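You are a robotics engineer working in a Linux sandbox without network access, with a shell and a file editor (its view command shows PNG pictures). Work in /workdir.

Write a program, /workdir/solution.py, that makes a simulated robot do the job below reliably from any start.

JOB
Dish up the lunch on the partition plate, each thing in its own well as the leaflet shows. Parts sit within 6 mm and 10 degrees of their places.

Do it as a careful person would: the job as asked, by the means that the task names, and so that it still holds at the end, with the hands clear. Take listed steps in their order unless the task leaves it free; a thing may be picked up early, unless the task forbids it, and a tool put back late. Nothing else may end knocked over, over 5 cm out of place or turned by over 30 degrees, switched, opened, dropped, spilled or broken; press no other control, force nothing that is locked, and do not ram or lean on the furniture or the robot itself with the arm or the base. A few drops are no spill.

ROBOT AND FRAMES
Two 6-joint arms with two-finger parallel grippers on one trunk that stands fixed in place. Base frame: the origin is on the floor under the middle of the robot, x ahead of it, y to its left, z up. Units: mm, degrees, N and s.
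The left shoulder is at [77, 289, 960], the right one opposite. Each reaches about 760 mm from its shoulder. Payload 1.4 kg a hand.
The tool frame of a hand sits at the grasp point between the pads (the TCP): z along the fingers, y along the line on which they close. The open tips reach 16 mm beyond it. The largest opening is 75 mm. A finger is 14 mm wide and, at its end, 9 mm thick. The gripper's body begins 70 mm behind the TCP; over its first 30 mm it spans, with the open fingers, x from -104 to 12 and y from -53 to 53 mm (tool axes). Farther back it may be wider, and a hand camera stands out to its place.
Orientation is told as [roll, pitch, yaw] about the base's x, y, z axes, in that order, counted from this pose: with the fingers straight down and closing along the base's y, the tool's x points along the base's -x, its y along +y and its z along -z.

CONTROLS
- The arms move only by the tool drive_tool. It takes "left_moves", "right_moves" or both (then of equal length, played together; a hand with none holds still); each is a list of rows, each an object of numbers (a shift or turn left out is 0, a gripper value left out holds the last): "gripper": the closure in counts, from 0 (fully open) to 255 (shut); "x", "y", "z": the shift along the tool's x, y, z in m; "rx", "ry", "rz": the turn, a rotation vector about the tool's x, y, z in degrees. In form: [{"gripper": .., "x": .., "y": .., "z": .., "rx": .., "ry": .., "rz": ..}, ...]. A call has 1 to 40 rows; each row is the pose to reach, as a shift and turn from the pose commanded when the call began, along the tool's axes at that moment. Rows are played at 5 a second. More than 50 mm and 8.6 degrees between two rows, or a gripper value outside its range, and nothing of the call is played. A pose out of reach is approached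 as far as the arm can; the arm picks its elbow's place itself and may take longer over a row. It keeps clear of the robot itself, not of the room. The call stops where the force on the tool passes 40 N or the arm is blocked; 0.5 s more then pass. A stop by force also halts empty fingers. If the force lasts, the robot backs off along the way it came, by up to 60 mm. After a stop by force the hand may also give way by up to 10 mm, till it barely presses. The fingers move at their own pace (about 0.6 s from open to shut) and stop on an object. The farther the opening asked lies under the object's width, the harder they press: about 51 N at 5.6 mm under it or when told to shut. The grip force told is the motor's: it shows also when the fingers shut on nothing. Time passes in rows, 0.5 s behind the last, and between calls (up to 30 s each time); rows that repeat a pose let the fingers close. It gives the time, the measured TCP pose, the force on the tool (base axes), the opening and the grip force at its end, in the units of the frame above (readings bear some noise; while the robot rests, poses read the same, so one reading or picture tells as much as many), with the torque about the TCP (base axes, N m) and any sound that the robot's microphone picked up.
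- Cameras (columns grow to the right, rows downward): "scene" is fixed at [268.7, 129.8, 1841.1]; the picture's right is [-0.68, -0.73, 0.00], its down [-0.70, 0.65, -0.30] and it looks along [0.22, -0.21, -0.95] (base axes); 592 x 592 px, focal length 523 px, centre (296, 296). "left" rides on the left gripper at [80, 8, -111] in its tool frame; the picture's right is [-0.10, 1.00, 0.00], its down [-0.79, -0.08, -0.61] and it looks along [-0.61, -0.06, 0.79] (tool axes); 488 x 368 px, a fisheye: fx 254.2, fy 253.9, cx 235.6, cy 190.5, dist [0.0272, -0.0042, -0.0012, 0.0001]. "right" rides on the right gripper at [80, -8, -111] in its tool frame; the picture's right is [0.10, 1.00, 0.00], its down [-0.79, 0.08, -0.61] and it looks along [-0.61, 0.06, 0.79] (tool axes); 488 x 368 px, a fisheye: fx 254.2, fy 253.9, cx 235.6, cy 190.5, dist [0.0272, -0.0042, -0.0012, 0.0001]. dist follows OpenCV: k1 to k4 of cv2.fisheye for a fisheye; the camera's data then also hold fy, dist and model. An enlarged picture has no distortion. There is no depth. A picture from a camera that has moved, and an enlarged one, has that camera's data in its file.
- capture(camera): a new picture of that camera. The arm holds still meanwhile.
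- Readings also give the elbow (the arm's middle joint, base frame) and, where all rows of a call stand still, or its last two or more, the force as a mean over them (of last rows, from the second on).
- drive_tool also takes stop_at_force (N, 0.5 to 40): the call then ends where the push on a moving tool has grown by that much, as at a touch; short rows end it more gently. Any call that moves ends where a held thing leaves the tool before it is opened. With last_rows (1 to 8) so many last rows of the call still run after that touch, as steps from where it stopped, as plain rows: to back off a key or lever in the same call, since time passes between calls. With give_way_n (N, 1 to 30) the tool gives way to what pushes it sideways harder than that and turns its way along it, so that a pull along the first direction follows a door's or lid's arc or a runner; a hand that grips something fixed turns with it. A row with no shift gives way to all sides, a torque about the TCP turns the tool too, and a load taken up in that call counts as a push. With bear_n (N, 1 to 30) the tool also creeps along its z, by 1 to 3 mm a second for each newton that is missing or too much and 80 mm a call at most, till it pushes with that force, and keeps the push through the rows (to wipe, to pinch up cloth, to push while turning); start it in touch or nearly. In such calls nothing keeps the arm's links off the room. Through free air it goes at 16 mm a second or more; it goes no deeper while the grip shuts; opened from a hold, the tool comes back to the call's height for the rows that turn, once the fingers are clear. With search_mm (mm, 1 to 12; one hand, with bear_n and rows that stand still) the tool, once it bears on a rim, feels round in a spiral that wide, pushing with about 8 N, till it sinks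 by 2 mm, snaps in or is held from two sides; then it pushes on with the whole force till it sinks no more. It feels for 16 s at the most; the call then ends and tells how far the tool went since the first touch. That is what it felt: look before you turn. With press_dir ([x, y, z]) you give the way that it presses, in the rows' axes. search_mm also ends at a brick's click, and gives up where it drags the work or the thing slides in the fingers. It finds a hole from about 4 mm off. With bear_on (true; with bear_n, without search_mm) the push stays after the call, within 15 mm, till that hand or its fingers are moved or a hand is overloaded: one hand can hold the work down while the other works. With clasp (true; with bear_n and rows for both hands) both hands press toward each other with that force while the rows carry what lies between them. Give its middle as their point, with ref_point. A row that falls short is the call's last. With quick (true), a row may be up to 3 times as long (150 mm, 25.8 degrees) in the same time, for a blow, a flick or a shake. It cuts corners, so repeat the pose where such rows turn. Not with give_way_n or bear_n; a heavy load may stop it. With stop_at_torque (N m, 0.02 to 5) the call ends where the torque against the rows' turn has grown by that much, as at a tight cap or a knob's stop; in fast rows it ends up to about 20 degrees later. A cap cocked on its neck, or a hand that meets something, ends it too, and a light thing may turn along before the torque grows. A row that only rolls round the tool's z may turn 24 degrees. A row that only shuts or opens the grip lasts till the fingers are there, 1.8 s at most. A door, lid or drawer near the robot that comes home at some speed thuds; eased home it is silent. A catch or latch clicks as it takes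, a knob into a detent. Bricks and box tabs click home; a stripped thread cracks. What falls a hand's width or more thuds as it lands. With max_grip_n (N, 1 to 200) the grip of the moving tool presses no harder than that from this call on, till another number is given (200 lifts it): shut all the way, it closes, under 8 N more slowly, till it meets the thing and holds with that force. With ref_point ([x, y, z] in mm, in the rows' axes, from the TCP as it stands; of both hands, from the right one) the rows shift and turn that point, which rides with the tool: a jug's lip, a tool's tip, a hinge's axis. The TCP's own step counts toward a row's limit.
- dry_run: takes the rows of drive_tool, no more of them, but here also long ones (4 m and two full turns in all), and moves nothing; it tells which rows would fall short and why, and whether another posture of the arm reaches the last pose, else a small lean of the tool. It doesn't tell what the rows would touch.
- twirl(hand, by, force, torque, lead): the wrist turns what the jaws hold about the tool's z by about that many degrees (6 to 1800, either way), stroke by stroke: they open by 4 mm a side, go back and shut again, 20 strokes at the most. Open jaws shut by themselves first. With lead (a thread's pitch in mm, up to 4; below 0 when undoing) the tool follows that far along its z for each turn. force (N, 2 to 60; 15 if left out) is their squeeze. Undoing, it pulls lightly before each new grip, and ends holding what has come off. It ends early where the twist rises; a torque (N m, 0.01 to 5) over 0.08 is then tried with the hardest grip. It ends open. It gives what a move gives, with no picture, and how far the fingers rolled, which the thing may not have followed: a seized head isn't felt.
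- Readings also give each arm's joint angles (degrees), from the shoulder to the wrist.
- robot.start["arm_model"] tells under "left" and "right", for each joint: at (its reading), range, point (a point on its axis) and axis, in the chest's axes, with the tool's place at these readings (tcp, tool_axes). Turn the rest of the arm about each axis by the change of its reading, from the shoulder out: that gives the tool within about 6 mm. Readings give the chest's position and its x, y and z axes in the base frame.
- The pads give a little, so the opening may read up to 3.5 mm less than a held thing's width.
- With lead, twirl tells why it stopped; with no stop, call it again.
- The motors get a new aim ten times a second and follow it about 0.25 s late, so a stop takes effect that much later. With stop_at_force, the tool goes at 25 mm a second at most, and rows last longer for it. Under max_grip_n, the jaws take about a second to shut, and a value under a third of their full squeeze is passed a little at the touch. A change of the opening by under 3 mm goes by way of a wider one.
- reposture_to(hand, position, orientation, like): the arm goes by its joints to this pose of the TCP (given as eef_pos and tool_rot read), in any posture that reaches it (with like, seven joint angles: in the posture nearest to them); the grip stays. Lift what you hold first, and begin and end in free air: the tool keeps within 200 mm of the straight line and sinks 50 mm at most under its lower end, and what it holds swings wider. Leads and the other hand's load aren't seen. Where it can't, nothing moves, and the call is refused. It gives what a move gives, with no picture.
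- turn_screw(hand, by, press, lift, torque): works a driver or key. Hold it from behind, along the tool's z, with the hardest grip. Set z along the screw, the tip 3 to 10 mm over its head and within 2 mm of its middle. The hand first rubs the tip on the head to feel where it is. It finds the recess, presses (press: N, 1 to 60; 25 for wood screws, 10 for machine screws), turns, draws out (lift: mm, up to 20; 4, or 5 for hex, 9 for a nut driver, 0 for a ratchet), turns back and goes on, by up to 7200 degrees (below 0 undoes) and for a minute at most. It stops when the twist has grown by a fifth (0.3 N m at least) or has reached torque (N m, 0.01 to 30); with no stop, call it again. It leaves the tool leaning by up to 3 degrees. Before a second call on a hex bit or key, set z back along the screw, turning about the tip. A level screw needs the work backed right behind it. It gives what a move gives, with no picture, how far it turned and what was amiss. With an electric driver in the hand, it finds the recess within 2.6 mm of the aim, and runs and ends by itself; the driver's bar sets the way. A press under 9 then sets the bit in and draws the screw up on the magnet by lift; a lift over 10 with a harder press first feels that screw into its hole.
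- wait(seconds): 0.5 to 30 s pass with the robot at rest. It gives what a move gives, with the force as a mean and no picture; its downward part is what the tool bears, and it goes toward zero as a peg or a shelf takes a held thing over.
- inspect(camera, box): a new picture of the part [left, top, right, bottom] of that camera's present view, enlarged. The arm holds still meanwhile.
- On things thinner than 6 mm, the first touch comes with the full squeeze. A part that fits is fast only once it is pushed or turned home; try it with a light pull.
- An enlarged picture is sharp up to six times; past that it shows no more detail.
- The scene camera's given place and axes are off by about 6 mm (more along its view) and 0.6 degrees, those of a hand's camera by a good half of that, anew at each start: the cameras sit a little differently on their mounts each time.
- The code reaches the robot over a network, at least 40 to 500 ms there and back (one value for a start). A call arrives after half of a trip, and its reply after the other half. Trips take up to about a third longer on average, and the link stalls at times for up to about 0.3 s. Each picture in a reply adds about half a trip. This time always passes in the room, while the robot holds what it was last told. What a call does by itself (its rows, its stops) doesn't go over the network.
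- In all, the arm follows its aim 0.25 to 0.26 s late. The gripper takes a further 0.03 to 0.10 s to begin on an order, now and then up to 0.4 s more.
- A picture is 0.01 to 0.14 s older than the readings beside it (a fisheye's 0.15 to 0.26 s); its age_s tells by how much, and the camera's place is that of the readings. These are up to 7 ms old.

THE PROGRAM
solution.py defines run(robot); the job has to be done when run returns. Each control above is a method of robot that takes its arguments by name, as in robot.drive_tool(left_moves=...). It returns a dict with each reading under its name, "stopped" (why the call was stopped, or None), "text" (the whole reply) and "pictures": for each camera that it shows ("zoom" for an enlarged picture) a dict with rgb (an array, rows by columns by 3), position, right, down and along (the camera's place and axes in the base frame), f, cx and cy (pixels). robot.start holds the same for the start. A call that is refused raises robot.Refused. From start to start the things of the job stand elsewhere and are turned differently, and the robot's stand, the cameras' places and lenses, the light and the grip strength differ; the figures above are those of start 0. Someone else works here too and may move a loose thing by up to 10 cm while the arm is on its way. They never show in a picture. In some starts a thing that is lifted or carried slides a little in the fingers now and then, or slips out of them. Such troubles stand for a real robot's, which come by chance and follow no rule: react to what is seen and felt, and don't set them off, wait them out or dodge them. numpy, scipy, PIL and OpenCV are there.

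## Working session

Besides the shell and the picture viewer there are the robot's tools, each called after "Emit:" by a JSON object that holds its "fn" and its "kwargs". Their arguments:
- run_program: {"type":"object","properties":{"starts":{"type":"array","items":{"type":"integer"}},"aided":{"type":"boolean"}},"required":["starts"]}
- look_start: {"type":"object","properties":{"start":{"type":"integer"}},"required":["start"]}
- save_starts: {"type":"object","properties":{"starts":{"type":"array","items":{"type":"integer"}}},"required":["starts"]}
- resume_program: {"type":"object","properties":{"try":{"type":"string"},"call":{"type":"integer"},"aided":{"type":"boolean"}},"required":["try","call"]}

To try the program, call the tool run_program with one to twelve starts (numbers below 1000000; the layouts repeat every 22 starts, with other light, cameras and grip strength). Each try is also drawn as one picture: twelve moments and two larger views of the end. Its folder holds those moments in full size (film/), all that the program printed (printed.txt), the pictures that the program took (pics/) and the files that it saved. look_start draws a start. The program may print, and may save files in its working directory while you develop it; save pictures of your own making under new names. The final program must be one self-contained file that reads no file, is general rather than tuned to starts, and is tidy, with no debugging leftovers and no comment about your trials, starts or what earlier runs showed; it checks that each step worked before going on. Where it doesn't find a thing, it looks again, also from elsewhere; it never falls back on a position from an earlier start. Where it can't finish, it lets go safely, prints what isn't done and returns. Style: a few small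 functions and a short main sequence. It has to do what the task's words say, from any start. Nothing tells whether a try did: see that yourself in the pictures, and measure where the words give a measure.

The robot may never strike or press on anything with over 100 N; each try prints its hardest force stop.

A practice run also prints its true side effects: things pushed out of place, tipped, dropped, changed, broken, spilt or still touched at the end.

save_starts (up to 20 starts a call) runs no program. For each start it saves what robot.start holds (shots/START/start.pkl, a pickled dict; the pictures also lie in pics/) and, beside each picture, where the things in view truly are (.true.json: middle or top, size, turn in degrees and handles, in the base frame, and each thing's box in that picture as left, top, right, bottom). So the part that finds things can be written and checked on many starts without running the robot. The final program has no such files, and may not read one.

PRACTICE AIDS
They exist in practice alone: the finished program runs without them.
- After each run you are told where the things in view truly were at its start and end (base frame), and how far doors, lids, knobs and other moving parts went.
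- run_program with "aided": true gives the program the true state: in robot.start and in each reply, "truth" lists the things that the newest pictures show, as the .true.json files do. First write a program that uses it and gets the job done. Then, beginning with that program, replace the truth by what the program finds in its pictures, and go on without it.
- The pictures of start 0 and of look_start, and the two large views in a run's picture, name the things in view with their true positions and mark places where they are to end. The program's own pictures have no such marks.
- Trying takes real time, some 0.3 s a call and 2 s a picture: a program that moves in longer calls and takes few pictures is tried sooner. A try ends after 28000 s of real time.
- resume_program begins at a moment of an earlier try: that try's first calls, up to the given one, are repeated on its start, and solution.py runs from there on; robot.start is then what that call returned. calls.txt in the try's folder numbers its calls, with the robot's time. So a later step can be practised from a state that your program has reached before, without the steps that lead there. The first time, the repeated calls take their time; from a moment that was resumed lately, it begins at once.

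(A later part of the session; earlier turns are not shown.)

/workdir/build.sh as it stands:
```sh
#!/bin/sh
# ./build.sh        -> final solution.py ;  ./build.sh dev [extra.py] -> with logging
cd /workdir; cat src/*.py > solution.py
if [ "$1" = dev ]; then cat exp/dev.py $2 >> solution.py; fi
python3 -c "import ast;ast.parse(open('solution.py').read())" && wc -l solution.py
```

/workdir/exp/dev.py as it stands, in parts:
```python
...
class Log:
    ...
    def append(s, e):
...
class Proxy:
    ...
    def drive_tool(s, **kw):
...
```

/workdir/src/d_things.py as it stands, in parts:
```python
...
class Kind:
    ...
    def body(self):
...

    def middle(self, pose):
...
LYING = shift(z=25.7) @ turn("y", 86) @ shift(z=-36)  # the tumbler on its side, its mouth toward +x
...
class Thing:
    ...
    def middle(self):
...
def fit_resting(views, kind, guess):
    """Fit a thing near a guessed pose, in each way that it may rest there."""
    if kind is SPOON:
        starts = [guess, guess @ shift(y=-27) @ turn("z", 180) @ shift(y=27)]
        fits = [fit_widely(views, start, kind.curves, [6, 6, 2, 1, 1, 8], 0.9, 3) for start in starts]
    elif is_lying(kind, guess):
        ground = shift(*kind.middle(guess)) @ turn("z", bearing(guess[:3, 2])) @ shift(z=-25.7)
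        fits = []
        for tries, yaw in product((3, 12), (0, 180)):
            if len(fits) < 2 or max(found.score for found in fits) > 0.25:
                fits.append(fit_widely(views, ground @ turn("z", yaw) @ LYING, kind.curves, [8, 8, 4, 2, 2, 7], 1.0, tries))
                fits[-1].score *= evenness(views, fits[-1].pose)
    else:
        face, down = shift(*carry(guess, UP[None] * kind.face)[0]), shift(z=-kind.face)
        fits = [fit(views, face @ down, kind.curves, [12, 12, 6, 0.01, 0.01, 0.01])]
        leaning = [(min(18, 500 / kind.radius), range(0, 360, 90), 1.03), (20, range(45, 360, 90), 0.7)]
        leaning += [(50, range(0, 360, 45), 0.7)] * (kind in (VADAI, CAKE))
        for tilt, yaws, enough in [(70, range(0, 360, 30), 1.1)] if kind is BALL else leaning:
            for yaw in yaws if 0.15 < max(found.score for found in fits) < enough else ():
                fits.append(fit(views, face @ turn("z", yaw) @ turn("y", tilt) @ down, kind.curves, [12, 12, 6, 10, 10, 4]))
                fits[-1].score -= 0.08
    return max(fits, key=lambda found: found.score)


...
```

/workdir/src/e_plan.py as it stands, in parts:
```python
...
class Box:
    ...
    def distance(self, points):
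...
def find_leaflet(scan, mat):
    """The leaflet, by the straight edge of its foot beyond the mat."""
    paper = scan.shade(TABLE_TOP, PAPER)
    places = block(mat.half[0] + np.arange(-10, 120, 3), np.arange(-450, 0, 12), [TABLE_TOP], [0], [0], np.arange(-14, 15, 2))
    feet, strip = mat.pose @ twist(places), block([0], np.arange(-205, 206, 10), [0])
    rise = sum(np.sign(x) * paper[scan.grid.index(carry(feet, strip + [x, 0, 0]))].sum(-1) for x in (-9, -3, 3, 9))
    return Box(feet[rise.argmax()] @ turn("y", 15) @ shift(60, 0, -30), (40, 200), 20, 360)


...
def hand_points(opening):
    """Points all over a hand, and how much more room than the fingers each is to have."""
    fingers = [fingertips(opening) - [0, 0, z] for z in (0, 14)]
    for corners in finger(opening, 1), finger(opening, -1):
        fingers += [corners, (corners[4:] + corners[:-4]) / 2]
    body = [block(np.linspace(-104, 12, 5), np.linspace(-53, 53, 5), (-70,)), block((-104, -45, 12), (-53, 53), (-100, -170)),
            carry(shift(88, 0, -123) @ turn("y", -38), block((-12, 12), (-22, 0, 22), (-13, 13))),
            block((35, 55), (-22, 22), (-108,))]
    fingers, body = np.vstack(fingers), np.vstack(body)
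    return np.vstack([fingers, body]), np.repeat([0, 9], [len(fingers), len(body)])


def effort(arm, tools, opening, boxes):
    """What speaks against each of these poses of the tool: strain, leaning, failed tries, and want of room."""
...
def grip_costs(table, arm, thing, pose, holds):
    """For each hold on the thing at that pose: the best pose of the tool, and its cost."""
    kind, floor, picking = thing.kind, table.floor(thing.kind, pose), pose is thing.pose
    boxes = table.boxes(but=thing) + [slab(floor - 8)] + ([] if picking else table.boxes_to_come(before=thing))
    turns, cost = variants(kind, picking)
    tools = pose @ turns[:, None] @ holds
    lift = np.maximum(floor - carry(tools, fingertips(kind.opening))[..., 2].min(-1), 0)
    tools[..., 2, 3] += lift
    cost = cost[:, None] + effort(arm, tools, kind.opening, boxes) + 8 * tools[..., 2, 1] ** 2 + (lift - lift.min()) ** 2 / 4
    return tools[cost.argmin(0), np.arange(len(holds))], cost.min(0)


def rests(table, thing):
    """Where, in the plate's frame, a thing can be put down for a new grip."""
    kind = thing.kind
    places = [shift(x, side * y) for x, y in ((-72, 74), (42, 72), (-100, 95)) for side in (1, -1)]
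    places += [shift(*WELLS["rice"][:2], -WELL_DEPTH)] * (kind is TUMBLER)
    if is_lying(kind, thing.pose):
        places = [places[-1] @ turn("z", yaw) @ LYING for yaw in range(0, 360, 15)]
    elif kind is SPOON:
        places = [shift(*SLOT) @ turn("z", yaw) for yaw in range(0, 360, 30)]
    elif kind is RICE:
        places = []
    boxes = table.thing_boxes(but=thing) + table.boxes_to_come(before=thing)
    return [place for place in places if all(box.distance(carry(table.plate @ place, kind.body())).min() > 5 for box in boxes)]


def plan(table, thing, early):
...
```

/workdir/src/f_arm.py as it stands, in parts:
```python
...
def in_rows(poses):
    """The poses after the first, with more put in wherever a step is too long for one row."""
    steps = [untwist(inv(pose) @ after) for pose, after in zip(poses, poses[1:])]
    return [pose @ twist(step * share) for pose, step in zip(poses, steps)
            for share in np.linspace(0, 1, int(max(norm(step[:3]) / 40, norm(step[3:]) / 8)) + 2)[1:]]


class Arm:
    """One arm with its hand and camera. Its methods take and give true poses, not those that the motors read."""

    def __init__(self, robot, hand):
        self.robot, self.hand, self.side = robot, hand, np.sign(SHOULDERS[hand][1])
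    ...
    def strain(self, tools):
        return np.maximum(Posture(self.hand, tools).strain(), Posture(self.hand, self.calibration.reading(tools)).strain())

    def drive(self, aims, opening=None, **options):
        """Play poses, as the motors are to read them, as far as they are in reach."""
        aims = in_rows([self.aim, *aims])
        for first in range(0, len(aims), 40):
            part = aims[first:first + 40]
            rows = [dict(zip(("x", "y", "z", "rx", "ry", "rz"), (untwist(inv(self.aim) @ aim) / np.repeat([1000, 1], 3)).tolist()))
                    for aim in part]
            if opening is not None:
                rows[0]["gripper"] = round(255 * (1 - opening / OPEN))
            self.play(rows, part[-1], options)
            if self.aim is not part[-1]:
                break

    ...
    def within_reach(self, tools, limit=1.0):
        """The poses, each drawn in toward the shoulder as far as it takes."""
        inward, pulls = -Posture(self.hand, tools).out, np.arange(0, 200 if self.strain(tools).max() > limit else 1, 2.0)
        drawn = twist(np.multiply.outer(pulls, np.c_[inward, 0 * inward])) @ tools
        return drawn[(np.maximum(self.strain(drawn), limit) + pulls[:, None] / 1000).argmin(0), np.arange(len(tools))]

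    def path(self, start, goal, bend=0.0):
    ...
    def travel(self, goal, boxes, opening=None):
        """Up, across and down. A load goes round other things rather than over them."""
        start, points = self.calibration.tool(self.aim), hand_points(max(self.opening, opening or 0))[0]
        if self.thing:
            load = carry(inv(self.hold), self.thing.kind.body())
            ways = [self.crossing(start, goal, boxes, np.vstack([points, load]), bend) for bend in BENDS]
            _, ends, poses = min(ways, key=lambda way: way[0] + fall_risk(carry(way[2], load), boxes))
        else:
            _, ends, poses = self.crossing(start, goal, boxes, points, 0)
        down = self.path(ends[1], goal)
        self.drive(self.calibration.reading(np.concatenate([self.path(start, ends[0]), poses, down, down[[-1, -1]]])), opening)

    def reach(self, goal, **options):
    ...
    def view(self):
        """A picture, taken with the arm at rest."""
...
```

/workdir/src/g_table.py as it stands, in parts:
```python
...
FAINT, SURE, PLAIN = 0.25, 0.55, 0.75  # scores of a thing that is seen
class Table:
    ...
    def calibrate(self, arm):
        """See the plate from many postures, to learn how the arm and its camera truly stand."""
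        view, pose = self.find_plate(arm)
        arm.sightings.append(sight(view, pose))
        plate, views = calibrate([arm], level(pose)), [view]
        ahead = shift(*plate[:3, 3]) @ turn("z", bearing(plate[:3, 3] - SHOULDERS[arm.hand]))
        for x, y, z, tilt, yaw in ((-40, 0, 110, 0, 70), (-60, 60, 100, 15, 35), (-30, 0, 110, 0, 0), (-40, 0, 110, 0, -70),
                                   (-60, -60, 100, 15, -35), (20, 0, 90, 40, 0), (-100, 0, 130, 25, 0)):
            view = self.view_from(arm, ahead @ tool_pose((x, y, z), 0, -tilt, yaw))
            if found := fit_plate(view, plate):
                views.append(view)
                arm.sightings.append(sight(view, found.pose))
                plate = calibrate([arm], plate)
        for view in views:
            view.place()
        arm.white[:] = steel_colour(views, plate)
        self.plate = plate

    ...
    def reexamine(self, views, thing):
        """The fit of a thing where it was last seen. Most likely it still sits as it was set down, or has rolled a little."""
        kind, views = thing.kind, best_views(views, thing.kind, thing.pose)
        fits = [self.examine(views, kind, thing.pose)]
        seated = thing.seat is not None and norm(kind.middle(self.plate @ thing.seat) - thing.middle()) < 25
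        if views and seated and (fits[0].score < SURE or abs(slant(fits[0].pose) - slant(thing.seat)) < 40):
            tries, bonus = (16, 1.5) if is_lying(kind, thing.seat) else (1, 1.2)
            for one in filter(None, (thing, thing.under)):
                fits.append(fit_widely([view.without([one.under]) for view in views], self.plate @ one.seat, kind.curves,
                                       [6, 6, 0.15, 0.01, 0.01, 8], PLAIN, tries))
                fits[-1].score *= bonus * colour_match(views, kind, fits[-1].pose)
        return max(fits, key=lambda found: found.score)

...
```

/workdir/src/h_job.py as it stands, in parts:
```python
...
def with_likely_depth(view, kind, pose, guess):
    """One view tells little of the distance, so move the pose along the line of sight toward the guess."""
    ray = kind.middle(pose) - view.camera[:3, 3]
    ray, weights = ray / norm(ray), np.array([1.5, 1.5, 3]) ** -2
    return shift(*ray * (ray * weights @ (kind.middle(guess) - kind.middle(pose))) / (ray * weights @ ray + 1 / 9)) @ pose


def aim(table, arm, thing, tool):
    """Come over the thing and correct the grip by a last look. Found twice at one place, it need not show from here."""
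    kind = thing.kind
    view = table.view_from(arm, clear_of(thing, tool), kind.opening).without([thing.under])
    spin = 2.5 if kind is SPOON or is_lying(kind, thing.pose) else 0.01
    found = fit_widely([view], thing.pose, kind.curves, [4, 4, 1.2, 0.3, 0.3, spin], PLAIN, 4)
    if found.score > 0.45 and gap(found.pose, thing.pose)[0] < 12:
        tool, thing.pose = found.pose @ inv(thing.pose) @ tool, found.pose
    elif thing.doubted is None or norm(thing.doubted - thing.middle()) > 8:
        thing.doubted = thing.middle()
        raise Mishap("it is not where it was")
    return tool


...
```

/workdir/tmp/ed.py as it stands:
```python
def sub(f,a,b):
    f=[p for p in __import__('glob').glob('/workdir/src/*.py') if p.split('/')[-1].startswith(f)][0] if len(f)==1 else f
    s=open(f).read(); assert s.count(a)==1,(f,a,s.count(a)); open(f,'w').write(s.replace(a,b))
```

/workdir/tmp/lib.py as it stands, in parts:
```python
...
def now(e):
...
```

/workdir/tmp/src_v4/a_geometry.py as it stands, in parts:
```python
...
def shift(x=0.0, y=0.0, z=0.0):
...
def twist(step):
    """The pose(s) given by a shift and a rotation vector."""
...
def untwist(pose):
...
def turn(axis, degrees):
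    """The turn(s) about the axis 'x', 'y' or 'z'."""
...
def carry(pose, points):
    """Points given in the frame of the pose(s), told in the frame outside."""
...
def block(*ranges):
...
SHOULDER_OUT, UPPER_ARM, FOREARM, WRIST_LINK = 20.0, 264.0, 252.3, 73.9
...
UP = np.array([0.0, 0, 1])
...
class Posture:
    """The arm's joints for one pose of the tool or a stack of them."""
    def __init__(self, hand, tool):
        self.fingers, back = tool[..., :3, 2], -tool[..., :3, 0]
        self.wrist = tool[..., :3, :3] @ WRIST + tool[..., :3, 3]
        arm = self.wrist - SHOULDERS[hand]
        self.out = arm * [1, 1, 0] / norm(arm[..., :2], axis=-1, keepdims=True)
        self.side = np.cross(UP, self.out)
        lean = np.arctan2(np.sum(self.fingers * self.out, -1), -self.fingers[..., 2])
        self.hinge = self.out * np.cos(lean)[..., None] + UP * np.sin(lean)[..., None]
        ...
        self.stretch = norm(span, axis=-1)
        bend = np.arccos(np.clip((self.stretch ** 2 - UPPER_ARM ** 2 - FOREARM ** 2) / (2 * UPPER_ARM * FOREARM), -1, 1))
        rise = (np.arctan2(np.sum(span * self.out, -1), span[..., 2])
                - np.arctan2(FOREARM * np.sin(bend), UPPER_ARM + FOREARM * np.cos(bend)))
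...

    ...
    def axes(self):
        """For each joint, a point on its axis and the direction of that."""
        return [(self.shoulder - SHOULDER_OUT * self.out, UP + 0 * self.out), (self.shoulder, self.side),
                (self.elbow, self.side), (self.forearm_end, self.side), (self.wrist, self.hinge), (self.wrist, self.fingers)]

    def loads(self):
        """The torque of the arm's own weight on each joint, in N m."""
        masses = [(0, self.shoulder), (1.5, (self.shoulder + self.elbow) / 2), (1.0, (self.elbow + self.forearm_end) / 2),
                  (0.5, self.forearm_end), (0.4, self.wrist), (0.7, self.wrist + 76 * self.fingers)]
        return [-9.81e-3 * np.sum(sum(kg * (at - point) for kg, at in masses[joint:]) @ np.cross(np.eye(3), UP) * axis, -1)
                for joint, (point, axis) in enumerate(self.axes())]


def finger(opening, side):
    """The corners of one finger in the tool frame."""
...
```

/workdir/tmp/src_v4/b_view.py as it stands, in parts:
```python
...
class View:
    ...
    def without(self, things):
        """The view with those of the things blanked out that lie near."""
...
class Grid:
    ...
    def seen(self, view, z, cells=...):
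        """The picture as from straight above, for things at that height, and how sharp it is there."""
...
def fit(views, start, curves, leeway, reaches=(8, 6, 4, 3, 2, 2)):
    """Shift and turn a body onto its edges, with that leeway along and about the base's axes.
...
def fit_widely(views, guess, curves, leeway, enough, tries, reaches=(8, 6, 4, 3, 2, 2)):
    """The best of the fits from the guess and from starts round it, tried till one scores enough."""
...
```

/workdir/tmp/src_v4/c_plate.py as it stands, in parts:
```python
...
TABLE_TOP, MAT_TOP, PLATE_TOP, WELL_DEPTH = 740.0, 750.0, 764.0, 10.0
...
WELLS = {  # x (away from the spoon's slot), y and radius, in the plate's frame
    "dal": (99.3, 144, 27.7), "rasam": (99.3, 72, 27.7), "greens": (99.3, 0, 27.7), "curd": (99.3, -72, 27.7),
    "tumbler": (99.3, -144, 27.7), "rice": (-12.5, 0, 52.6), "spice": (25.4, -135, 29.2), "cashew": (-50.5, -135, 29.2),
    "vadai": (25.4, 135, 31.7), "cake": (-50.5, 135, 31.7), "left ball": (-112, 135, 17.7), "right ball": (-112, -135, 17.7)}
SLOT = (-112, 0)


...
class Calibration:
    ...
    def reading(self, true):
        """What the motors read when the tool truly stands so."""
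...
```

```bash
cd /workdir; rm -rf tmp/src_v5; cp -r src tmp/src_v5; cat > tmp/e_clean.py <<'EOF'
import sys; sys.path.insert(0,'tmp')
from ed import sub
sub('a','''        bend = np.arccos(np.clip((self.stretch ** 2 - UPPER_ARM ** 2 - FOREARM ** 2) / (2 * UPPER_ARM * FOREARM), -1, 1))
''','''        bend = np.arccos(((self.stretch ** 2 - UPPER_ARM ** 2 - FOREARM ** 2) / (2 * UPPER_ARM * FOREARM)).clip(-1, 1))
''')
sub('a','''        return [(self.shoulder - SHOULDER_OUT * self.out, UP + 0 * self.out), (self.shoulder, self.side),
                (self.elbow, self.side), (self.forearm_end, self.side), (self.wrist, self.hinge), (self.wrist, self.fingers)]
''','''        return [(self.shoulder - SHOULDER_OUT * self.out, UP + 0 * self.out),
                (self.shoulder, self.side), (self.elbow, self.side), (self.forearm_end, self.side),
                (self.wrist, self.hinge), (self.wrist, self.fingers)]
''')
sub('a','''        masses = [(0, self.shoulder), (1.5, (self.shoulder + self.elbow) / 2), (1.0, (self.elbow + self.forearm_end) / 2),
                  (0.5, self.forearm_end), (0.4, self.wrist), (0.7, self.wrist + 76 * self.fingers)]
        return [-9.81e-3 * np.sum(sum(kg * (at - point) for kg, at in masses[joint:]) @ np.cross(np.eye(3), UP) * axis, -1)
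                for joint, (point, axis) in enumerate(self.axes())]
''','''        masses = [(0, self.shoulder), (1.5, (self.shoulder + self.elbow) / 2),
                  (1.0, (self.elbow + self.forearm_end) / 2), (0.5, self.forearm_end),
                  (0.4, self.wrist), (0.7, self.wrist + 76 * self.fingers)]
        gravity = -9.81e-3 * np.cross(np.eye(3), UP)
        return [np.sum(sum(kg * (at - point) for kg, at in masses[joint:]) @ gravity * axis, -1)
                for joint, (point, axis) in enumerate(self.axes())]
''')
sub('c','''    "dal": (99.3, 144, 27.7), "rasam": (99.3, 72, 27.7), "greens": (99.3, 0, 27.7), "curd": (99.3, -72, 27.7),
    "tumbler": (99.3, -144, 27.7), "rice": (-12.5, 0, 52.6), "spice": (25.4, -135, 29.2), "cashew": (-50.5, -135, 29.2),
    "vadai": (25.4, 135, 31.7), "cake": (-50.5, 135, 31.7), "left ball": (-112, 135, 17.7), "right ball": (-112, -135, 17.7)}
''','''    "dal": (99.3, 144, 27.7), "rasam": (99.3, 72, 27.7), "greens": (99.3, 0, 27.7),
    "curd": (99.3, -72, 27.7), "tumbler": (99.3, -144, 27.7), "rice": (-12.5, 0, 52.6),
    "spice": (25.4, -135, 29.2), "cashew": (-50.5, -135, 29.2), "vadai": (25.4, 135, 31.7),
    "cake": (-50.5, 135, 31.7), "left ball": (-112, 135, 17.7), "right ball": (-112, -135, 17.7)}
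''')
sub('d','''                fits.append(fit_widely(views, ground @ turn("z", yaw) @ LYING, kind.curves, [8, 8, 4, 2, 2, 7], 1.0, tries))
''','''                start = ground @ turn("z", yaw) @ LYING
                fits.append(fit_widely(views, start, kind.curves, [8, 8, 4, 2, 2, 7], 1.0, tries))
''')
sub('d','''                fits.append(fit(views, face @ turn("z", yaw) @ turn("y", tilt) @ down, kind.curves, [12, 12, 6, 10, 10, 4]))
''','''                start = face @ turn("z", yaw) @ turn("y", tilt) @ down
                fits.append(fit(views, start, kind.curves, [12, 12, 6, 10, 10, 4]))
''')
sub('e','''    places = block(mat.half[0] + np.arange(-10, 120, 3), np.arange(-450, 0, 12), [TABLE_TOP], [0], [0], np.arange(-14, 15, 2))
''','''    places = block(mat.half[0] + np.arange(-10, 120, 3), range(-450, 0, 12), [TABLE_TOP], [0], [0], range(-14, 15, 2))
''')
sub('e','''    body = [block(np.linspace(-104, 12, 5), np.linspace(-53, 53, 5), (-70,)), block((-104, -45, 12), (-53, 53), (-100, -170)),
''','''    body = [block(np.linspace(-104, 12, 5), np.linspace(-53, 53, 5), (-70,)),
            block((-104, -45, 12), (-53, 53), (-100, -170)),
''')
sub('e','''    cost = cost[:, None] + effort(arm, tools, kind.opening, boxes) + 8 * tools[..., 2, 1] ** 2 + (lift - lift.min()) ** 2 / 4
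''','''    awkward = 8 * tools[..., 2, 1] ** 2 + (lift - lift.min()) ** 2 / 4
    cost = cost[:, None] + effort(arm, tools, kind.opening, boxes) + awkward
''')
sub('e','''    return [place for place in places if all(box.distance(carry(table.plate @ place, kind.body())).min() > 5 for box in boxes)]
''','''    return [place for place in places
            if all(box.distance(carry(table.plate @ place, kind.body())).min() > 5 for box in boxes)]
''')
sub('f','''    """The poses after the first, with more put in wherever a step is too long for one row."""
    steps = [untwist(inv(pose) @ after) for pose, after in zip(poses, poses[1:])]
    return [pose @ twist(step * share) for pose, step in zip(poses, steps)
            for share in np.linspace(0, 1, int(max(norm(step[:3]) / 40, norm(step[3:]) / 8)) + 2)[1:]]
''','''    """The poses after the first, with more put in wherever a step is too long for one row."""
    steps = [untwist(inv(pose) @ after) for pose, after in zip(poses, poses[1:])]
    return [pose @ twist(step * share) for pose, step in zip(poses, steps)
            for share in np.linspace(0, 1, int(max(norm(step[:3]) / 40, norm(step[3:]) / 8)) + 2)[1:]]


def as_row(step):
    """A pose in the tool's frame as a row of drive_tool."""
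    return dict(zip(("x", "y", "z", "rx", "ry", "rz"), (untwist(step) / np.repeat([1000, 1], 3)).tolist()))
''')
sub('f','''            rows = [dict(zip(("x", "y", "z", "rx", "ry", "rz"), (untwist(inv(self.aim) @ aim) / np.repeat([1000, 1], 3)).tolist()))
                    for aim in part]
''','''            rows = [as_row(inv(self.aim) @ aim) for aim in part]
''')
sub('f','''        return np.maximum(Posture(self.hand, tools).strain(), Posture(self.hand, self.calibration.reading(tools)).strain())
''','''        return np.maximum(*(Posture(self.hand, poses).strain() for poses in (tools, self.calibration.reading(tools))))
''')
sub('f','''        inward, pulls = -Posture(self.hand, tools).out, np.arange(0, 200 if self.strain(tools).max() > limit else 1, 2.0)
''','''        inward = -Posture(self.hand, tools).out
        pulls = np.arange(0, 200 if self.strain(tools).max() > limit else 1, 2.0)
''')
sub('f','''        down = self.path(ends[1], goal)
        self.drive(self.calibration.reading(np.concatenate([self.path(start, ends[0]), poses, down, down[[-1, -1]]])), opening)
''','''        up, down = self.path(start, ends[0]), self.path(ends[1], goal)
        self.drive(self.calibration.reading(np.concatenate([up, poses, down, down[[-1, -1]]])), opening)
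''')
sub('g','''        for x, y, z, tilt, yaw in ((-40, 0, 110, 0, 70), (-60, 60, 100, 15, 35), (-30, 0, 110, 0, 0), (-40, 0, 110, 0, -70),
                                   (-60, -60, 100, 15, -35), (20, 0, 90, 40, 0), (-100, 0, 130, 25, 0)):
''','''        for x, y, z, tilt, yaw in ((-40, 0, 110, 0, 70), (-60, 60, 100, 15, 35), (-30, 0, 110, 0, 0),
                                   (-40, 0, 110, 0, -70), (-60, -60, 100, 15, -35), (20, 0, 90, 40, 0),
                                   (-100, 0, 130, 25, 0)):
''')
sub('g','''        """The fit of a thing where it was last seen. Most likely it still sits as it was set down, or has rolled a little."""
''','''        """The fit of a thing where it was last seen. Most likely it sits as it was set down, or has rolled a little."""
''')
sub('g','''                fits.append(fit_widely([view.without([one.under]) for view in views], self.plate @ one.seat, kind.curves,
                                       [6, 6, 0.15, 0.01, 0.01, 8], PLAIN, tries))
''','''                fits.append(fit_widely([view.without([one.under]) for view in views], self.plate @ one.seat,
                                       kind.curves, [6, 6, 0.15, 0.01, 0.01, 8], PLAIN, tries))
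''')
sub('h','''    """Come over the thing and correct the grip by a last look. Found twice at one place, it need not show from here."""
''','''    """Come over the thing and correct the grip by a last look. Found twice at one place, it need not show now."""
''') if False else None
sub('h','''    return shift(*ray * (ray * weights @ (kind.middle(guess) - kind.middle(pose))) / (ray * weights @ ray + 1 / 9)) @ pose
''','''    depth = ray * weights @ (kind.middle(guess) - kind.middle(pose)) / (ray * weights @ ray + 1 / 9)
    return shift(*ray * depth) @ pose
''')
EOF
python3 tmp/e_clean.py; ./build.sh; awk 'length>120{print FILENAME": "FNR": "length}' src/*.py; cat exp/dev.py | head -120; cat tmp/t76.py
```

```text
1601 solution.py


# ================================================================ development only
import pickle, time, traceback
np.set_printoptions(suppress=True, precision=1, linewidth=200)
class Log:
    n = 0; tail = []
    def append(s, e):
        with open('log_%02d.pkl' % (s.n // 60), 'ab') as f: pickle.dump(e, f)
        s.n += 'pic' in e; s.tail = s.tail[-59:] + [dict(truth=e.get('truth'))]
LOG, NAMES = Log(), {'dal c':'dal cup','rasam':'rasam cup','green':'greens cup','curd ':'curd cup','small':'tumbler','rice ':'rice bowl','spice':'spice powder cup','cashe':'cashew cup','vadai':'vadai','jagge':'jaggery cake','sesam':'sesame ball','blue-':'spoon'}
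class S: table=None; stage=''; truth=None; calls=0; clock=0
class Proxy:
    def __init__(s, robot): s.robot, s.start, s.Refused = robot, robot.start, robot.Refused; S.truth = robot.start.get('truth')
    def snap(s):
        T = S.table
        return dict(stage=S.stage, call=S.calls, plate=None if T is None else T.plate, things=[] if T is None else [(t.kind.name, t.pose, t.placed) for t in T.things],
                    holds={} if T is None else {a.hand: (a.thing.kind.name, a.hold) for a in T.arms if a.thing})
    def drive_tool(s, **kw):
        if S.calls > 1250: raise RuntimeError('dev cap')
        r = s.robot.drive_tool(**kw); S.calls += 1; S.clock = r['clock']
        odd = [l for l in r['text'].split('\n') if l and not l.startswith(('stopped in', 'left_', 'right_', 'chest', 'clock', 'truth', 'left joints', 'right joints', 'stops so far'))]
        if odd: print('      !!', S.calls, S.stage, str(odd)[:400])
        LOG.append(dict(s.snap(), kw=kw, r={k: v for k, v in r.items() if k not in ('pictures',)}))
        return r
    def capture(s, camera):
        r = s.robot.capture(camera=camera); S.calls += 1; S.truth = r.get('truth', S.truth)
        LOG.append(dict(s.snap(), hand=camera, pic=r['pictures'][camera], opening={a.hand: a.opening for a in S.table.arms}[camera], truth=r.get('truth')))
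        return r
def true_of(thing):
    if not S.truth or thing.pose is None: return ''
    P = [t for t in S.truth if t['name'] == 'partition plate']; C = [t for t in S.truth if NAMES.get(t['name'][:5]) == thing.kind.name]
    if not P or not C: return ''
    W = S.table.plate @ inv(shift(*P[0]['centre'][:2], 764) @ turn('z', P[0]['yaw'] + 90))
    d = [thing.middle() - carry(W, np.array([t['centre']]))[0] for t in C]; i = np.argmin(norm(d, axis=1))
    return f"err {d[i]} t{C[i]['tilt']}"
def show(thing): return 'None' if thing.pose is None else f"{thing.score:.2f} {thing.middle()} t{slant(thing.pose):.0f} {true_of(thing)}"
def traced(owner, name, after):
    f = owner[name] if isinstance(owner, dict) else getattr(owner, name)
    def g(*a, **k):
        old, S.stage = S.stage, S.stage + '/' + name
        try:
            r = f(*a, **k); after(r, *a); return r
        finally: S.stage = old
    owner.__setitem__(name, g) if isinstance(owner, dict) else setattr(owner, name, g)
def say(*a): print(f'[{S.calls} {S.clock:.0f}s]', *a)
def angles(T): return Rotation.from_matrix((T @ DOWN)[:3, :3]).as_euler('xyz', degrees=True)
G = globals()
traced(Table, '__init__', lambda r, t, robot: setattr(S, 'table', t))
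traced(Table, 'survey', lambda r, t: [say('plate', untwist(t.plate), [(a.hand, len(a.sightings), a.calibration.offsets) for a in t.arms])] + [print('   ', x.kind.name, show(x)) for x in t.things])
traced(Table, 'locate', lambda r, t, x, *a: say('located', x.kind.name, show(x), *(('off', x.kind.middle(inv(t.plate @ x.well) @ x.pose) - UP * x.kind.height / 2, 'OK' if t.in_place(x) else 'NOT') if r and t.on_plate(x.pose) else ())))
traced(Table, 'update', lambda r, t, v, x: x.score > SURE or say('  not seen', x.kind.name, show(x)))
traced(Table, 'inspect', lambda r, t: say('inspected', [x.kind.name for x in t.things if not x.placed]))
traced(G, 'recover', lambda *a: None)
traced(G, 'aim', lambda r, t, a, x, tool: say('  aim', r[:3, 3] - tool[:3, 3]))
traced(Table, 'sweep', lambda r, *a: say('sweep'))
traced(Table, 'refit_plate', lambda r, *a: r or say('plate refit failed'))
traced(G, 'plan', lambda r, t, x, early: r and say('  plan', r[0].hand, r[1][:3, 3], angles(r[1]), 'well' if r[2] is x.well else f'rest {r[2][:3, 3]} {bearing(r[2][:3, 2]):.0f}'))
traced(G, 'pick', lambda r, *a: None)
traced(G, 'put', lambda r, *a: None)
traced(G, 'let_go', lambda r, a: None)
traced(G, 'check_hold', lambda r, a, v: say('  hold' if r > SURE else '  HOLD?', '%.2f' % r, a.opening, carry(inv(a.hold), UP[None] * a.thing.kind.height / 2)[0], show(a.thing)))
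_run = run
def run(robot):
    t0 = time.time()
    try: _run(Proxy(robot))
    except Exception: print(traceback.format_exc())
    T = S.table
    pickle.dump(dict(start={k: v for k, v in robot.start.items()}, cal={a.hand: dict(a.calibration.__dict__) for a in T.arms}, white={a.hand: a.white for a in T.arms},
                     furniture=[b.__dict__ for b in T.furniture], mat=T.mat and T.mat.__dict__), open('log.pkl', 'wb'))
    say('end, real %.0fs cpu %.0fs rss %d' % (time.time() - t0, time.process_time(), __import__('resource').getrusage(0).ru_maxrss // 1024))
    if S.truth and S.calls > 100:
        last = {}
        for e in LOG.tail:
            if e.get('truth'): last.update({n: [t for t in e['truth'] if t['name'] == n] for n in {t['name'] for t in e['truth']}})
        P = last['partition plate'][0]; P = shift(*P['centre'][:2], 764) @ turn('z', P['yaw'] + 90)
        for x in T.things:
            C = [t for n in last for t in last[n] if NAMES.get(n[:5]) == x.kind.name]
            if C:
                d = [carry(inv(P @ x.well), np.array([t['centre']]))[0] - UP * x.kind.height / 2 for t in C]; i = np.argmin(norm(d, axis=1))
                print('FINAL', x.kind.name, d[i], 'tilt', C[i]['tilt'], 'yaw %.0f' % wrap(C[i]['yaw'] + 90 - bearing(P[:3, 0])) if x.kind is SPOON else '', 'BAD' if norm(d[i]) > 5 or C[i]['tilt'] > 8 else '')
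    print('\n' * 3000)
# smoke test of the whole program against a robot that follows its rows and replays pictures by nearest pose
exec(open('tmp/lib.py').read())
D=load('015_start9'); caps=D['caps']
class R:
    Refused=KeyError; start=dict(D['start']); n=0
    def __init__(s): s.p={h:tool_pose(s.start[h+'_eef_pos'],*s.start[h+'_tool_rot']) for h in SHOULDERS}; s.w={h:75 for h in SHOULDERS}
    def drive_tool(s,**k):
        h='left' if 'left_moves' in k else 'right'; rows=k[h+'_moves']; assert len(rows)<=40
        P=[twist([r['x']*1e3,r['y']*1e3,r['z']*1e3,r['rx'],r['ry'],r['rz']]) for r in rows]
        for a,b in zip([np.eye(4)]+P,P): assert (gap(a,b)<(50,8.6)).all(),gap(a,b)
        s.p[h]=s.p[h]@P[-1]
        if 'gripper' in rows[0]: s.w[h]=75*(1-rows[0]['gripper']/255) or 55
        s.n+=1
        if s.n>int(sys.argv[1]): raise SystemExit
        return {h+'_eef_pos':s.p[h][:3,3],h+'_tool_rot':Rotation.from_matrix((s.p[h]@DOWN)[:3,:3]).as_euler('xyz',degrees=True),h+'_grip_width':s.w[h],'text':'','stopped':None}
    def capture(s,camera):
        c=s.p[camera]@D['C'][camera].told_mount
        e=min([e for e in caps if e['hand']==camera and e['call']<200],key=lambda e:gap(told_camera(e['pic']),c)@[1,4]); return {'pictures':{camera:e['pic']}}
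T=table_at(D,80); r=R()
for a in T.arms: a.robot=r
for x in T.things: print(x.kind.name,end=' ') if x.pose is None else 0
serve(T,T.things[0]); print('served'); T.inspect()
```

```bash
cd /workdir; export OMP_NUM_THREADS=1; timeout 500 python3 tmp/t76.py 60 2>&1 | tail -5; ./build.sh; python3 tmp/lint.py; df -h /workdir | tail -1; du -sh runs
```

```text
served
1601 solution.py
long serve 31
[]
/dev/vda        252G   11G   71G  13% /
8.4G	runs
```

Emit:
{"fn": "run_program", "kwargs": {"starts": [20,21,23,24,26,28]}}

```text
start 20: the program ran to its end; ended at 1845 s after 756 calls; force stops 0; side effects: none; picture: runs/022_start20/film.png
truly, at the start (base frame, mm): partition plate middle [390.0, 120.0, 757.0], turned -90.0 degrees; dal cup middle [366.0, 524.0, 769.0], turned -163.0 degrees; rasam cup middle [279.0, 402.0, 769.0], turned -54.0 degrees; greens cup middle [606.0, 284.0, 764.0], turned -59.0 degrees; curd cup middle [248.0, 516.0, 769.0], turned 53.0 degrees; small tumbler middle [650.0, 401.0, 766.0], turned -70.0 degrees; rice bowl middle [487.0, 471.0, 771.0], turned 5.0 degrees; spice powder cup middle [479.0, -171.0, 763.0], turned 53.0 degrees; cashew cup middle [494.0, -317.0, 761.0], turned -57.0 degrees; vadai middle [290.0, -125.0, 759.0], turned -90.0 degrees; jaggery cake middle [227.0, -244.0, 756.0], turned -51.0 degrees; sesame ball middle [564.0, -62.0, 766.0], turned 128.0 degrees; vadai middle [404.0, -326.0, 755.0], turned 75.0 degrees; jaggery cake middle [379.0, -112.0, 758.0], turned -135.0 degrees; sesame ball middle [219.0, -156.0, 756.0], turned -125.0 degrees; blue-handled spoon middle [555.0, -190.0, 757.0], turned -90.0 degrees
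truly, at the end (base frame, mm): partition plate middle [390.0, 120.0, 757.0], turned -90.0 degrees; dal cup middle [488.0, 264.0, 773.0], turned -103.0 degrees; rasam cup middle [489.0, 192.0, 773.0], turned -84.0 degrees; greens cup middle [490.0, 121.0, 773.0], turned 1.0 degrees; curd cup middle [490.0, 48.0, 773.0], turned -117.0 degrees; small tumbler middle [488.0, -23.0, 791.0], turned -61.0 degrees; rice bowl middle [378.0, 120.0, 775.0], turned 47.0 degrees; spice powder cup middle [415.0, -14.0, 767.0], turned -157.0 degrees; cashew cup middle [339.0, -15.0, 767.0], turned 174.0 degrees; vadai middle [414.0, 254.0, 763.0], turned -121.0 degrees; jaggery cake middle [289.0, 28.0, 772.0], turned 79.0 degrees; sesame ball middle [564.0, -62.0, 766.0], turned 128.0 degrees; vadai middle [413.0, 255.0, 782.0], turned -164.0 degrees; jaggery cake middle [342.0, 255.0, 762.0], turned -95.0 degrees; sesame ball middle [219.0, -156.0, 756.0], turned -125.0 degrees; blue-handled spoon middle [555.0, -190.0, 757.0], turned -90.0 degrees
jaggery cake: it is not where it was
jaggery cake: something is in the way
Stopped: the jaggery cake has fallen, and may lie anywhere in the way
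Not done: the jaggery cake is not seen in its well.
Not done: the spoon is not seen in its well.
Not done: the sesame ball is not seen in its well.
Not done: the sesame ball is not seen in its well.

start 21: the program ran to its end; ended at 1463 s after 564 calls; force stops 0; side effects: none; picture: runs/022_start21/film.png
truly, at the start (base frame, mm): partition plate middle [490.0, -80.0, 757.0], turned -90.0 degrees; dal cup middle [480.0, 290.0, 769.0], turned -90.0 degrees; rasam cup middle [381.0, 205.0, 769.0], turned 148.0 degrees; greens cup middle [538.0, 171.0, 769.0], turned -89.0 degrees; curd cup middle [353.0, 303.0, 769.0], turned -104.0 degrees; small tumbler middle [682.0, 0.0, 787.0], turned 111.0 degrees; rice bowl middle [673.0, 270.0, 771.0], turned -75.0 degrees; spice powder cup middle [587.0, -528.0, 758.0], turned -175.0 degrees; cashew cup middle [583.0, -409.0, 763.0], turned 130.0 degrees; vadai middle [570.0, -317.0, 759.0], turned -139.0 degrees; jaggery cake middle [344.0, -493.0, 758.0], turned 76.0 degrees; sesame ball middle [345.0, -423.0, 766.0], turned -125.0 degrees; vadai middle [488.0, -521.0, 756.0], turned 40.0 degrees; jaggery cake middle [490.0, -325.0, 758.0], turned -90.0 degrees; sesame ball middle [462.0, -393.0, 766.0], turned 139.0 degrees; blue-handled spoon middle [655.0, -390.0, 757.0], turned -90.0 degrees
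truly, at the end (base frame, mm): partition plate middle [491.0, -80.0, 757.0], turned -90.0 degrees; dal cup middle [590.0, 63.0, 773.0], turned 170.0 degrees; rasam cup middle [591.0, -8.0, 773.0], turned 114.0 degrees; greens cup middle [589.0, -81.0, 773.0], turned -74.0 degrees; curd cup middle [591.0, -153.0, 773.0], turned -94.0 degrees; small tumbler middle [591.0, -226.0, 791.0], turned 51.0 degrees; rice bowl middle [479.0, -80.0, 775.0], turned -90.0 degrees; spice powder cup middle [517.0, -216.0, 767.0], turned -98.0 degrees; cashew cup middle [441.0, -217.0, 767.0], turned 143.0 degrees; vadai middle [515.0, 54.0, 763.0], turned -149.0 degrees; jaggery cake middle [441.0, 57.0, 778.0], turned 176.0 degrees; sesame ball middle [379.0, -215.0, 770.0], turned -174.0 degrees; vadai middle [514.0, 53.0, 782.0], turned 173.0 degrees; jaggery cake middle [443.0, 55.0, 762.0], turned -150.0 degrees; sesame ball middle [378.0, 54.0, 770.0], turned -72.0 degrees; blue-handled spoon middle [376.0, -79.0, 761.0], turned -90.0 degrees
rice bowl: something is in the way

start 23: the program ran to its end; ended at 1376 s after 568 calls; force stops 0; side effects: none; picture: runs/022_start23/film.png
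truly, at the start (base frame, mm): partition plate middle [395.0, 43.0, 757.0], turned 176.0 degrees; dal cup middle [352.0, 459.0, 769.0], turned -117.0 degrees; rasam cup middle [258.0, 352.0, 769.0], turned -125.0 degrees; greens cup middle [244.0, 259.0, 769.0], turned 47.0 degrees; curd cup middle [237.0, 450.0, 769.0], turned 175.0 degrees; small tumbler middle [567.0, 266.0, 787.0], turned -4.0 degrees; rice bowl middle [591.0, 380.0, 769.0], turned -10.0 degrees; spice powder cup middle [477.0, -185.0, 763.0], turned 19.0 degrees; cashew cup middle [483.0, -284.0, 763.0], turned -90.0 degrees; vadai middle [240.0, -177.0, 759.0], turned 2.0 degrees; jaggery cake middle [264.0, -335.0, 758.0], turned -117.0 degrees; sesame ball middle [345.0, -300.0, 766.0], turned -87.0 degrees; vadai middle [403.0, -321.0, 759.0], turned -87.0 degrees; jaggery cake middle [333.0, -163.0, 758.0], turned -78.0 degrees; sesame ball middle [274.0, -243.0, 766.0], turned 5.0 degrees; blue-handled spoon middle [553.0, -233.0, 757.0], turned -90.0 degrees
truly, at the end (base frame, mm): partition plate middle [395.0, 43.0, 757.0], turned 176.0 degrees; dal cup middle [533.0, -68.0, 773.0], turned 119.0 degrees; rasam cup middle [460.0, -63.0, 773.0], turned 111.0 degrees; greens cup middle [389.0, -57.0, 773.0], turned -147.0 degrees; curd cup middle [318.0, -50.0, 773.0], turned -159.0 degrees; small tumbler middle [245.0, -46.0, 791.0], turned -8.0 degrees; rice bowl middle [397.0, 54.0, 775.0], turned -55.0 degrees; spice powder cup middle [259.0, 28.0, 767.0], turned 115.0 degrees; cashew cup middle [266.0, 105.0, 767.0], turned -14.0 degrees; vadai middle [529.0, 7.0, 782.0], turned -32.0 degrees; jaggery cake middle [532.0, 83.0, 778.0], turned 19.0 degrees; sesame ball middle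 [269.0, 167.0, 770.0], turned -71.0 degrees; vadai middle [530.0, 9.0, 763.0], turned -2.0 degrees; jaggery cake middle [534.0, 82.0, 762.0], turned -53.0 degrees; sesame ball middle [538.0, 145.0, 770.0], turned 21.0 degrees; blue-handled spoon middle [404.0, 154.0, 761.0], turned 175.0 degrees

start 24: the program ran to its end; ended at 1410 s after 565 calls; force stops 0; side effects: none; picture: runs/022_start24/film.png
truly, at the start (base frame, mm): partition plate middle [440.0, 20.0, 757.0], turned -90.0 degrees; dal cup middle [520.0, 260.0, 769.0], turned 131.0 degrees; rasam cup middle [310.0, 311.0, 769.0], turned -112.0 degrees; greens cup middle [430.0, 280.0, 769.0], turned -90.0 degrees; curd cup middle [408.0, 388.0, 769.0], turned 94.0 degrees; small tumbler middle [684.0, 177.0, 766.0], turned 84.0 degrees; rice bowl middle [655.0, 371.0, 768.0], turned -109.0 degrees; spice powder cup middle [521.0, -298.0, 763.0], turned -90.0 degrees; cashew cup middle [542.0, -408.0, 763.0], turned 49.0 degrees; vadai middle [273.0, -277.0, 756.0], turned -66.0 degrees; jaggery cake middle [299.0, -383.0, 758.0], turned -77.0 degrees; sesame ball middle [613.0, -184.0, 766.0], turned -141.0 degrees; vadai middle [447.0, -378.0, 759.0], turned 49.0 degrees; jaggery cake middle [441.0, -242.0, 758.0], turned 139.0 degrees; sesame ball middle [363.0, -334.0, 766.0], turned 83.0 degrees; blue-handled spoon middle [605.0, -290.0, 757.0], turned -90.0 degrees
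truly, at the end (base frame, mm): partition plate middle [440.0, 20.0, 757.0], turned -90.0 degrees; dal cup middle [541.0, 165.0, 773.0], turned -89.0 degrees; rasam cup middle [540.0, 91.0, 773.0], turned 119.0 degrees; greens cup middle [540.0, 19.0, 773.0], turned 130.0 degrees; curd cup middle [539.0, -53.0, 773.0], turned -58.0 degrees; small tumbler middle [538.0, -125.0, 791.0], turned 53.0 degrees; rice bowl middle [425.0, 21.0, 775.0], turned -135.0 degrees; spice powder cup middle [465.0, -115.0, 767.0], turned 120.0 degrees; cashew cup middle [390.0, -114.0, 767.0], turned -51.0 degrees; vadai middle [463.0, 156.0, 782.0], turned 106.0 degrees; jaggery cake middle [389.0, 157.0, 778.0], turned -97.0 degrees; sesame ball middle [326.0, -117.0, 770.0], turned -152.0 degrees; vadai middle [463.0, 156.0, 763.0], turned 9.0 degrees; jaggery cake middle [390.0, 157.0, 762.0], turned 90.0 degrees; sesame ball middle [329.0, 155.0, 770.0], turned 83.0 degrees; blue-handled spoon middle [327.0, 22.0, 761.0], turned -91.0 degrees

start 26: the program ran to its end; ended at 1644 s after 655 calls; force stops 0; side effects: none; picture: runs/022_start26/film.png
truly, at the start (base frame, mm): partition plate middle [490.0, 70.0, 757.0], turned -90.0 degrees; dal cup middle [451.0, 413.0, 769.0], turned 56.0 degrees; rasam cup middle [323.0, 306.0, 766.0], turned 54.0 degrees; greens cup middle [551.0, 391.0, 769.0], turned -176.0 degrees; curd cup middle [325.0, 446.0, 766.0], turned -153.0 degrees; small tumbler middle [738.0, 203.0, 777.0], turned 74.0 degrees; rice bowl middle [675.0, 373.0, 771.0], turned -25.0 degrees; spice powder cup middle [591.0, -168.0, 763.0], turned -173.0 degrees; cashew cup middle [618.0, -354.0, 763.0], turned -167.0 degrees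; vadai middle [324.0, -190.0, 756.0], turned 123.0 degrees; jaggery cake middle [408.0, -375.0, 754.0], turned -2.0 degrees; sesame ball middle [465.0, -242.0, 766.0], turned -90.0 degrees; vadai middle [490.0, -310.0, 759.0], turned -90.0 degrees; jaggery cake middle [490.0, -175.0, 758.0], turned -90.0 degrees; sesame ball middle [319.0, -262.0, 756.0], turned -152.0 degrees; blue-handled spoon middle [655.0, -240.0, 757.0], turned -90.0 degrees
truly, at the end (base frame, mm): partition plate middle [488.0, 69.0, 757.0], turned -89.0 degrees; dal cup middle [586.0, 213.0, 773.0], turned 55.0 degrees; rasam cup middle [585.0, 143.0, 773.0], turned -78.0 degrees; greens cup middle [588.0, 69.0, 773.0], turned 148.0 degrees; curd cup middle [587.0, -2.0, 773.0], turned 46.0 degrees; small tumbler middle [589.0, -75.0, 791.0], turned 55.0 degrees; rice bowl middle [476.0, 69.0, 775.0], turned -27.0 degrees; spice powder cup middle [514.0, -66.0, 767.0], turned 163.0 degrees; cashew cup middle [437.0, -65.0, 767.0], turned -156.0 degrees; vadai middle [509.0, 205.0, 782.0], turned 121.0 degrees; jaggery cake middle [438.0, 206.0, 778.0], turned 161.0 degrees; sesame ball middle [375.0, 204.0, 770.0], turned -149.0 degrees; vadai middle [510.0, 206.0, 763.0], turned 126.0 degrees; jaggery cake middle [438.0, 205.0, 762.0], turned -130.0 degrees; sesame ball middle [377.0, -67.0, 770.0], turned -66.0 degrees; blue-handled spoon middle [377.0, 69.0, 761.0], turned -89.0 degrees
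rasam cup: something is in the way
jaggery cake: it is not where it was

start 28: the program ran to its end; ended at 1766 s after 642 calls; force stops 0; side effects: none; picture: runs/022_start28/film.png
truly, at the start (base frame, mm): partition plate middle [390.0, 20.0, 757.0], turned -90.0 degrees; dal cup middle [398.0, 373.0, 769.0], turned 170.0 degrees; rasam cup middle [219.0, 260.0, 765.0], turned -42.0 degrees; greens cup middle [434.0, 253.0, 769.0], turned -157.0 degrees; curd cup middle [272.0, 419.0, 769.0], turned -49.0 degrees; small tumbler middle [653.0, 77.0, 766.0], turned -87.0 degrees; rice bowl middle [622.0, 295.0, 766.0], turned -88.0 degrees; spice powder cup middle [507.0, -255.0, 763.0], turned -1.0 degrees; cashew cup middle [485.0, -340.0, 763.0], turned -90.0 degrees; vadai middle [355.0, -210.0, 759.0], turned 144.0 degrees; jaggery cake middle [297.0, -399.0, 758.0], turned -98.0 degrees; sesame ball middle [219.0, -262.0, 756.0], turned 55.0 degrees; vadai middle [445.0, -427.0, 755.0], turned -159.0 degrees; jaggery cake middle [405.0, -323.0, 758.0], turned -1.0 degrees; sesame ball middle [294.0, -317.0, 766.0], turned 145.0 degrees; blue-handled spoon middle [551.0, -386.0, 757.0], turned 83.0 degrees
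truly, at the end (base frame, mm): partition plate middle [390.0, 20.0, 757.0], turned -90.0 degrees; dal cup middle [489.0, 162.0, 773.0], turned 118.0 degrees; rasam cup middle [489.0, 91.0, 773.0], turned -50.0 degrees; greens cup middle [490.0, 21.0, 773.0], turned -137.0 degrees; curd cup middle [489.0, -54.0, 773.0], turned 161.0 degrees; small tumbler middle [488.0, -123.0, 791.0], turned 55.0 degrees; rice bowl middle [376.0, 20.0, 775.0], turned -122.0 degrees; spice powder cup middle [416.0, -116.0, 767.0], turned -130.0 degrees; cashew cup middle [339.0, -114.0, 767.0], turned 30.0 degrees; vadai middle [415.0, 156.0, 763.0], turned 84.0 degrees; jaggery cake middle [338.0, 157.0, 778.0], turned 32.0 degrees; sesame ball middle [278.0, -113.0, 770.0], turned 66.0 degrees; vadai middle [415.0, 155.0, 782.0], turned -27.0 degrees; jaggery cake middle [339.0, 157.0, 762.0], turned 49.0 degrees; sesame ball middle [276.0, 155.0, 770.0], turned -154.0 degrees; blue-handled spoon middle [277.0, 19.0, 761.0], turned -90.0 degrees
rasam cup: something is in the way
rasam cup: something is in the way
```

```bash
cd /workdir; ls runs/022_start20 | head; ls runs/022_start20/pics | wc -l; tail -n 190 runs/022_start20/calls.txt | cut -c1-170 | head -130
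```

```text
calls.txt
film
film.png
pics
printed.txt
solution.py
664
567 1377.4 s drive_tool
568 1377.5 s capture
569 1383.0 s drive_tool
570 1383.1 s capture
571 1383.4 s capture
572 1393.1 s drive_tool
573 1398.0 s drive_tool
574 1398.2 s capture
575 1404.6 s drive_tool
576 1404.7 s capture
577 1410.3 s drive_tool
578 1410.4 s capture
579 1416.0 s drive_tool
580 1416.2 s capture
581 1421.8 s drive_tool
582 1422.0 s capture
583 1431.1 s drive_tool
584 1431.3 s capture
585 1436.9 s drive_tool
586 1437.0 s capture
587 1444.9 s drive_tool
588 1445.0 s capture
589 1450.2 s drive_tool
590 1450.4 s capture
591 1455.5 s drive_tool
592 1455.7 s capture
593 1463.5 s drive_tool
594 1463.7 s capture
595 1469.5 s drive_tool
596 1469.6 s capture
597 1477.5 s drive_tool
598 1477.7 s capture
599 1480.4 s drive_tool
600 1480.6 s capture
601 1483.4 s drive_tool
602 1483.6 s capture
603 1486.4 s drive_tool
604 1486.5 s capture
605 1490.3 s drive_tool
606 1490.5 s capture
607 1493.3 s drive_tool
608 1493.5 s capture
609 1495.9 s drive_tool
610 1496.0 s capture
611 1498.8 s drive_tool
612 1498.9 s capture
613 1504.6 s drive_tool
614 1507.9 s drive_tool
615 1508.0 s capture
616 1510.8 s drive_tool
617 1511.0 s capture
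618 1513.8 s drive_tool
619 1513.9 s capture
620 1516.7 s drive_tool
621 1516.8 s capture
622 1520.6 s drive_tool
623 1520.8 s capture
624 1523.5 s drive_tool
625 1523.7 s capture
626 1526.5 s drive_tool
627 1526.8 s capture
628 1529.6 s drive_tool
629 1529.8 s capture
630 1540.2 s drive_tool
631 1540.3 s capture
632 1545.7 s drive_tool
633 1545.9 s capture
634 1546.1 s capture
635 1552.9 s drive_tool
636 1553.1 s capture
637 1553.3 s capture
638 1558.3 s drive_tool
639 1558.5 s capture
640 1563.5 s drive_tool
641 1563.6 s capture
642 1563.8 s capture
643 1572.8 s drive_tool
644 1572.9 s capture
645 1578.3 s drive_tool
646 1578.5 s capture
647 1578.7 s capture
648 1586.6 s drive_tool
649 1586.7 s capture
650 1593.5 s drive_tool
651 1593.7 s capture
652 1593.9 s capture
653 1600.8 s drive_tool
654 1601.0 s capture
655 1601.2 s capture
656 1607.2 s drive_tool
657 1607.4 s capture
658 1607.6 s capture
659 1613.6 s drive_tool
660 1613.7 s capture
661 1621.5 s drive_tool
662 1621.7 s capture
663 1627.9 s drive_tool
664 1628.0 s capture
665 1628.3 s capture
666 1635.2 s drive_tool
667 1635.4 s capture
668 1635.7 s capture
669 1641.2 s drive_tool
670 1641.3 s capture
671 1641.6 s capture
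672 1647.3 s drive_tool
673 1647.5 s capture
674 1660.5 s drive_tool
675 1663.8 s drive_tool
676 1664.0 s capture
677 1666.8 s drive_tool
678 1667.0 s capture
679 1669.7 s drive_tool
680 1669.9 s capture
681 1672.7 s drive_tool
682 1672.8 s capture
683 1676.7 s drive_tool
684 1676.8 s capture
685 1679.6 s drive_tool
686 1679.7 s capture
687 1682.4 s drive_tool
688 1682.5 s capture
689 1685.1 s drive_tool
690 1685.3 s capture
691 1691.8 s drive_tool
692 1695.1 s drive_tool
693 1695.3 s capture
694 1698.1 s drive_tool
695 1698.2 s capture
696 1701.0 s drive_tool
```

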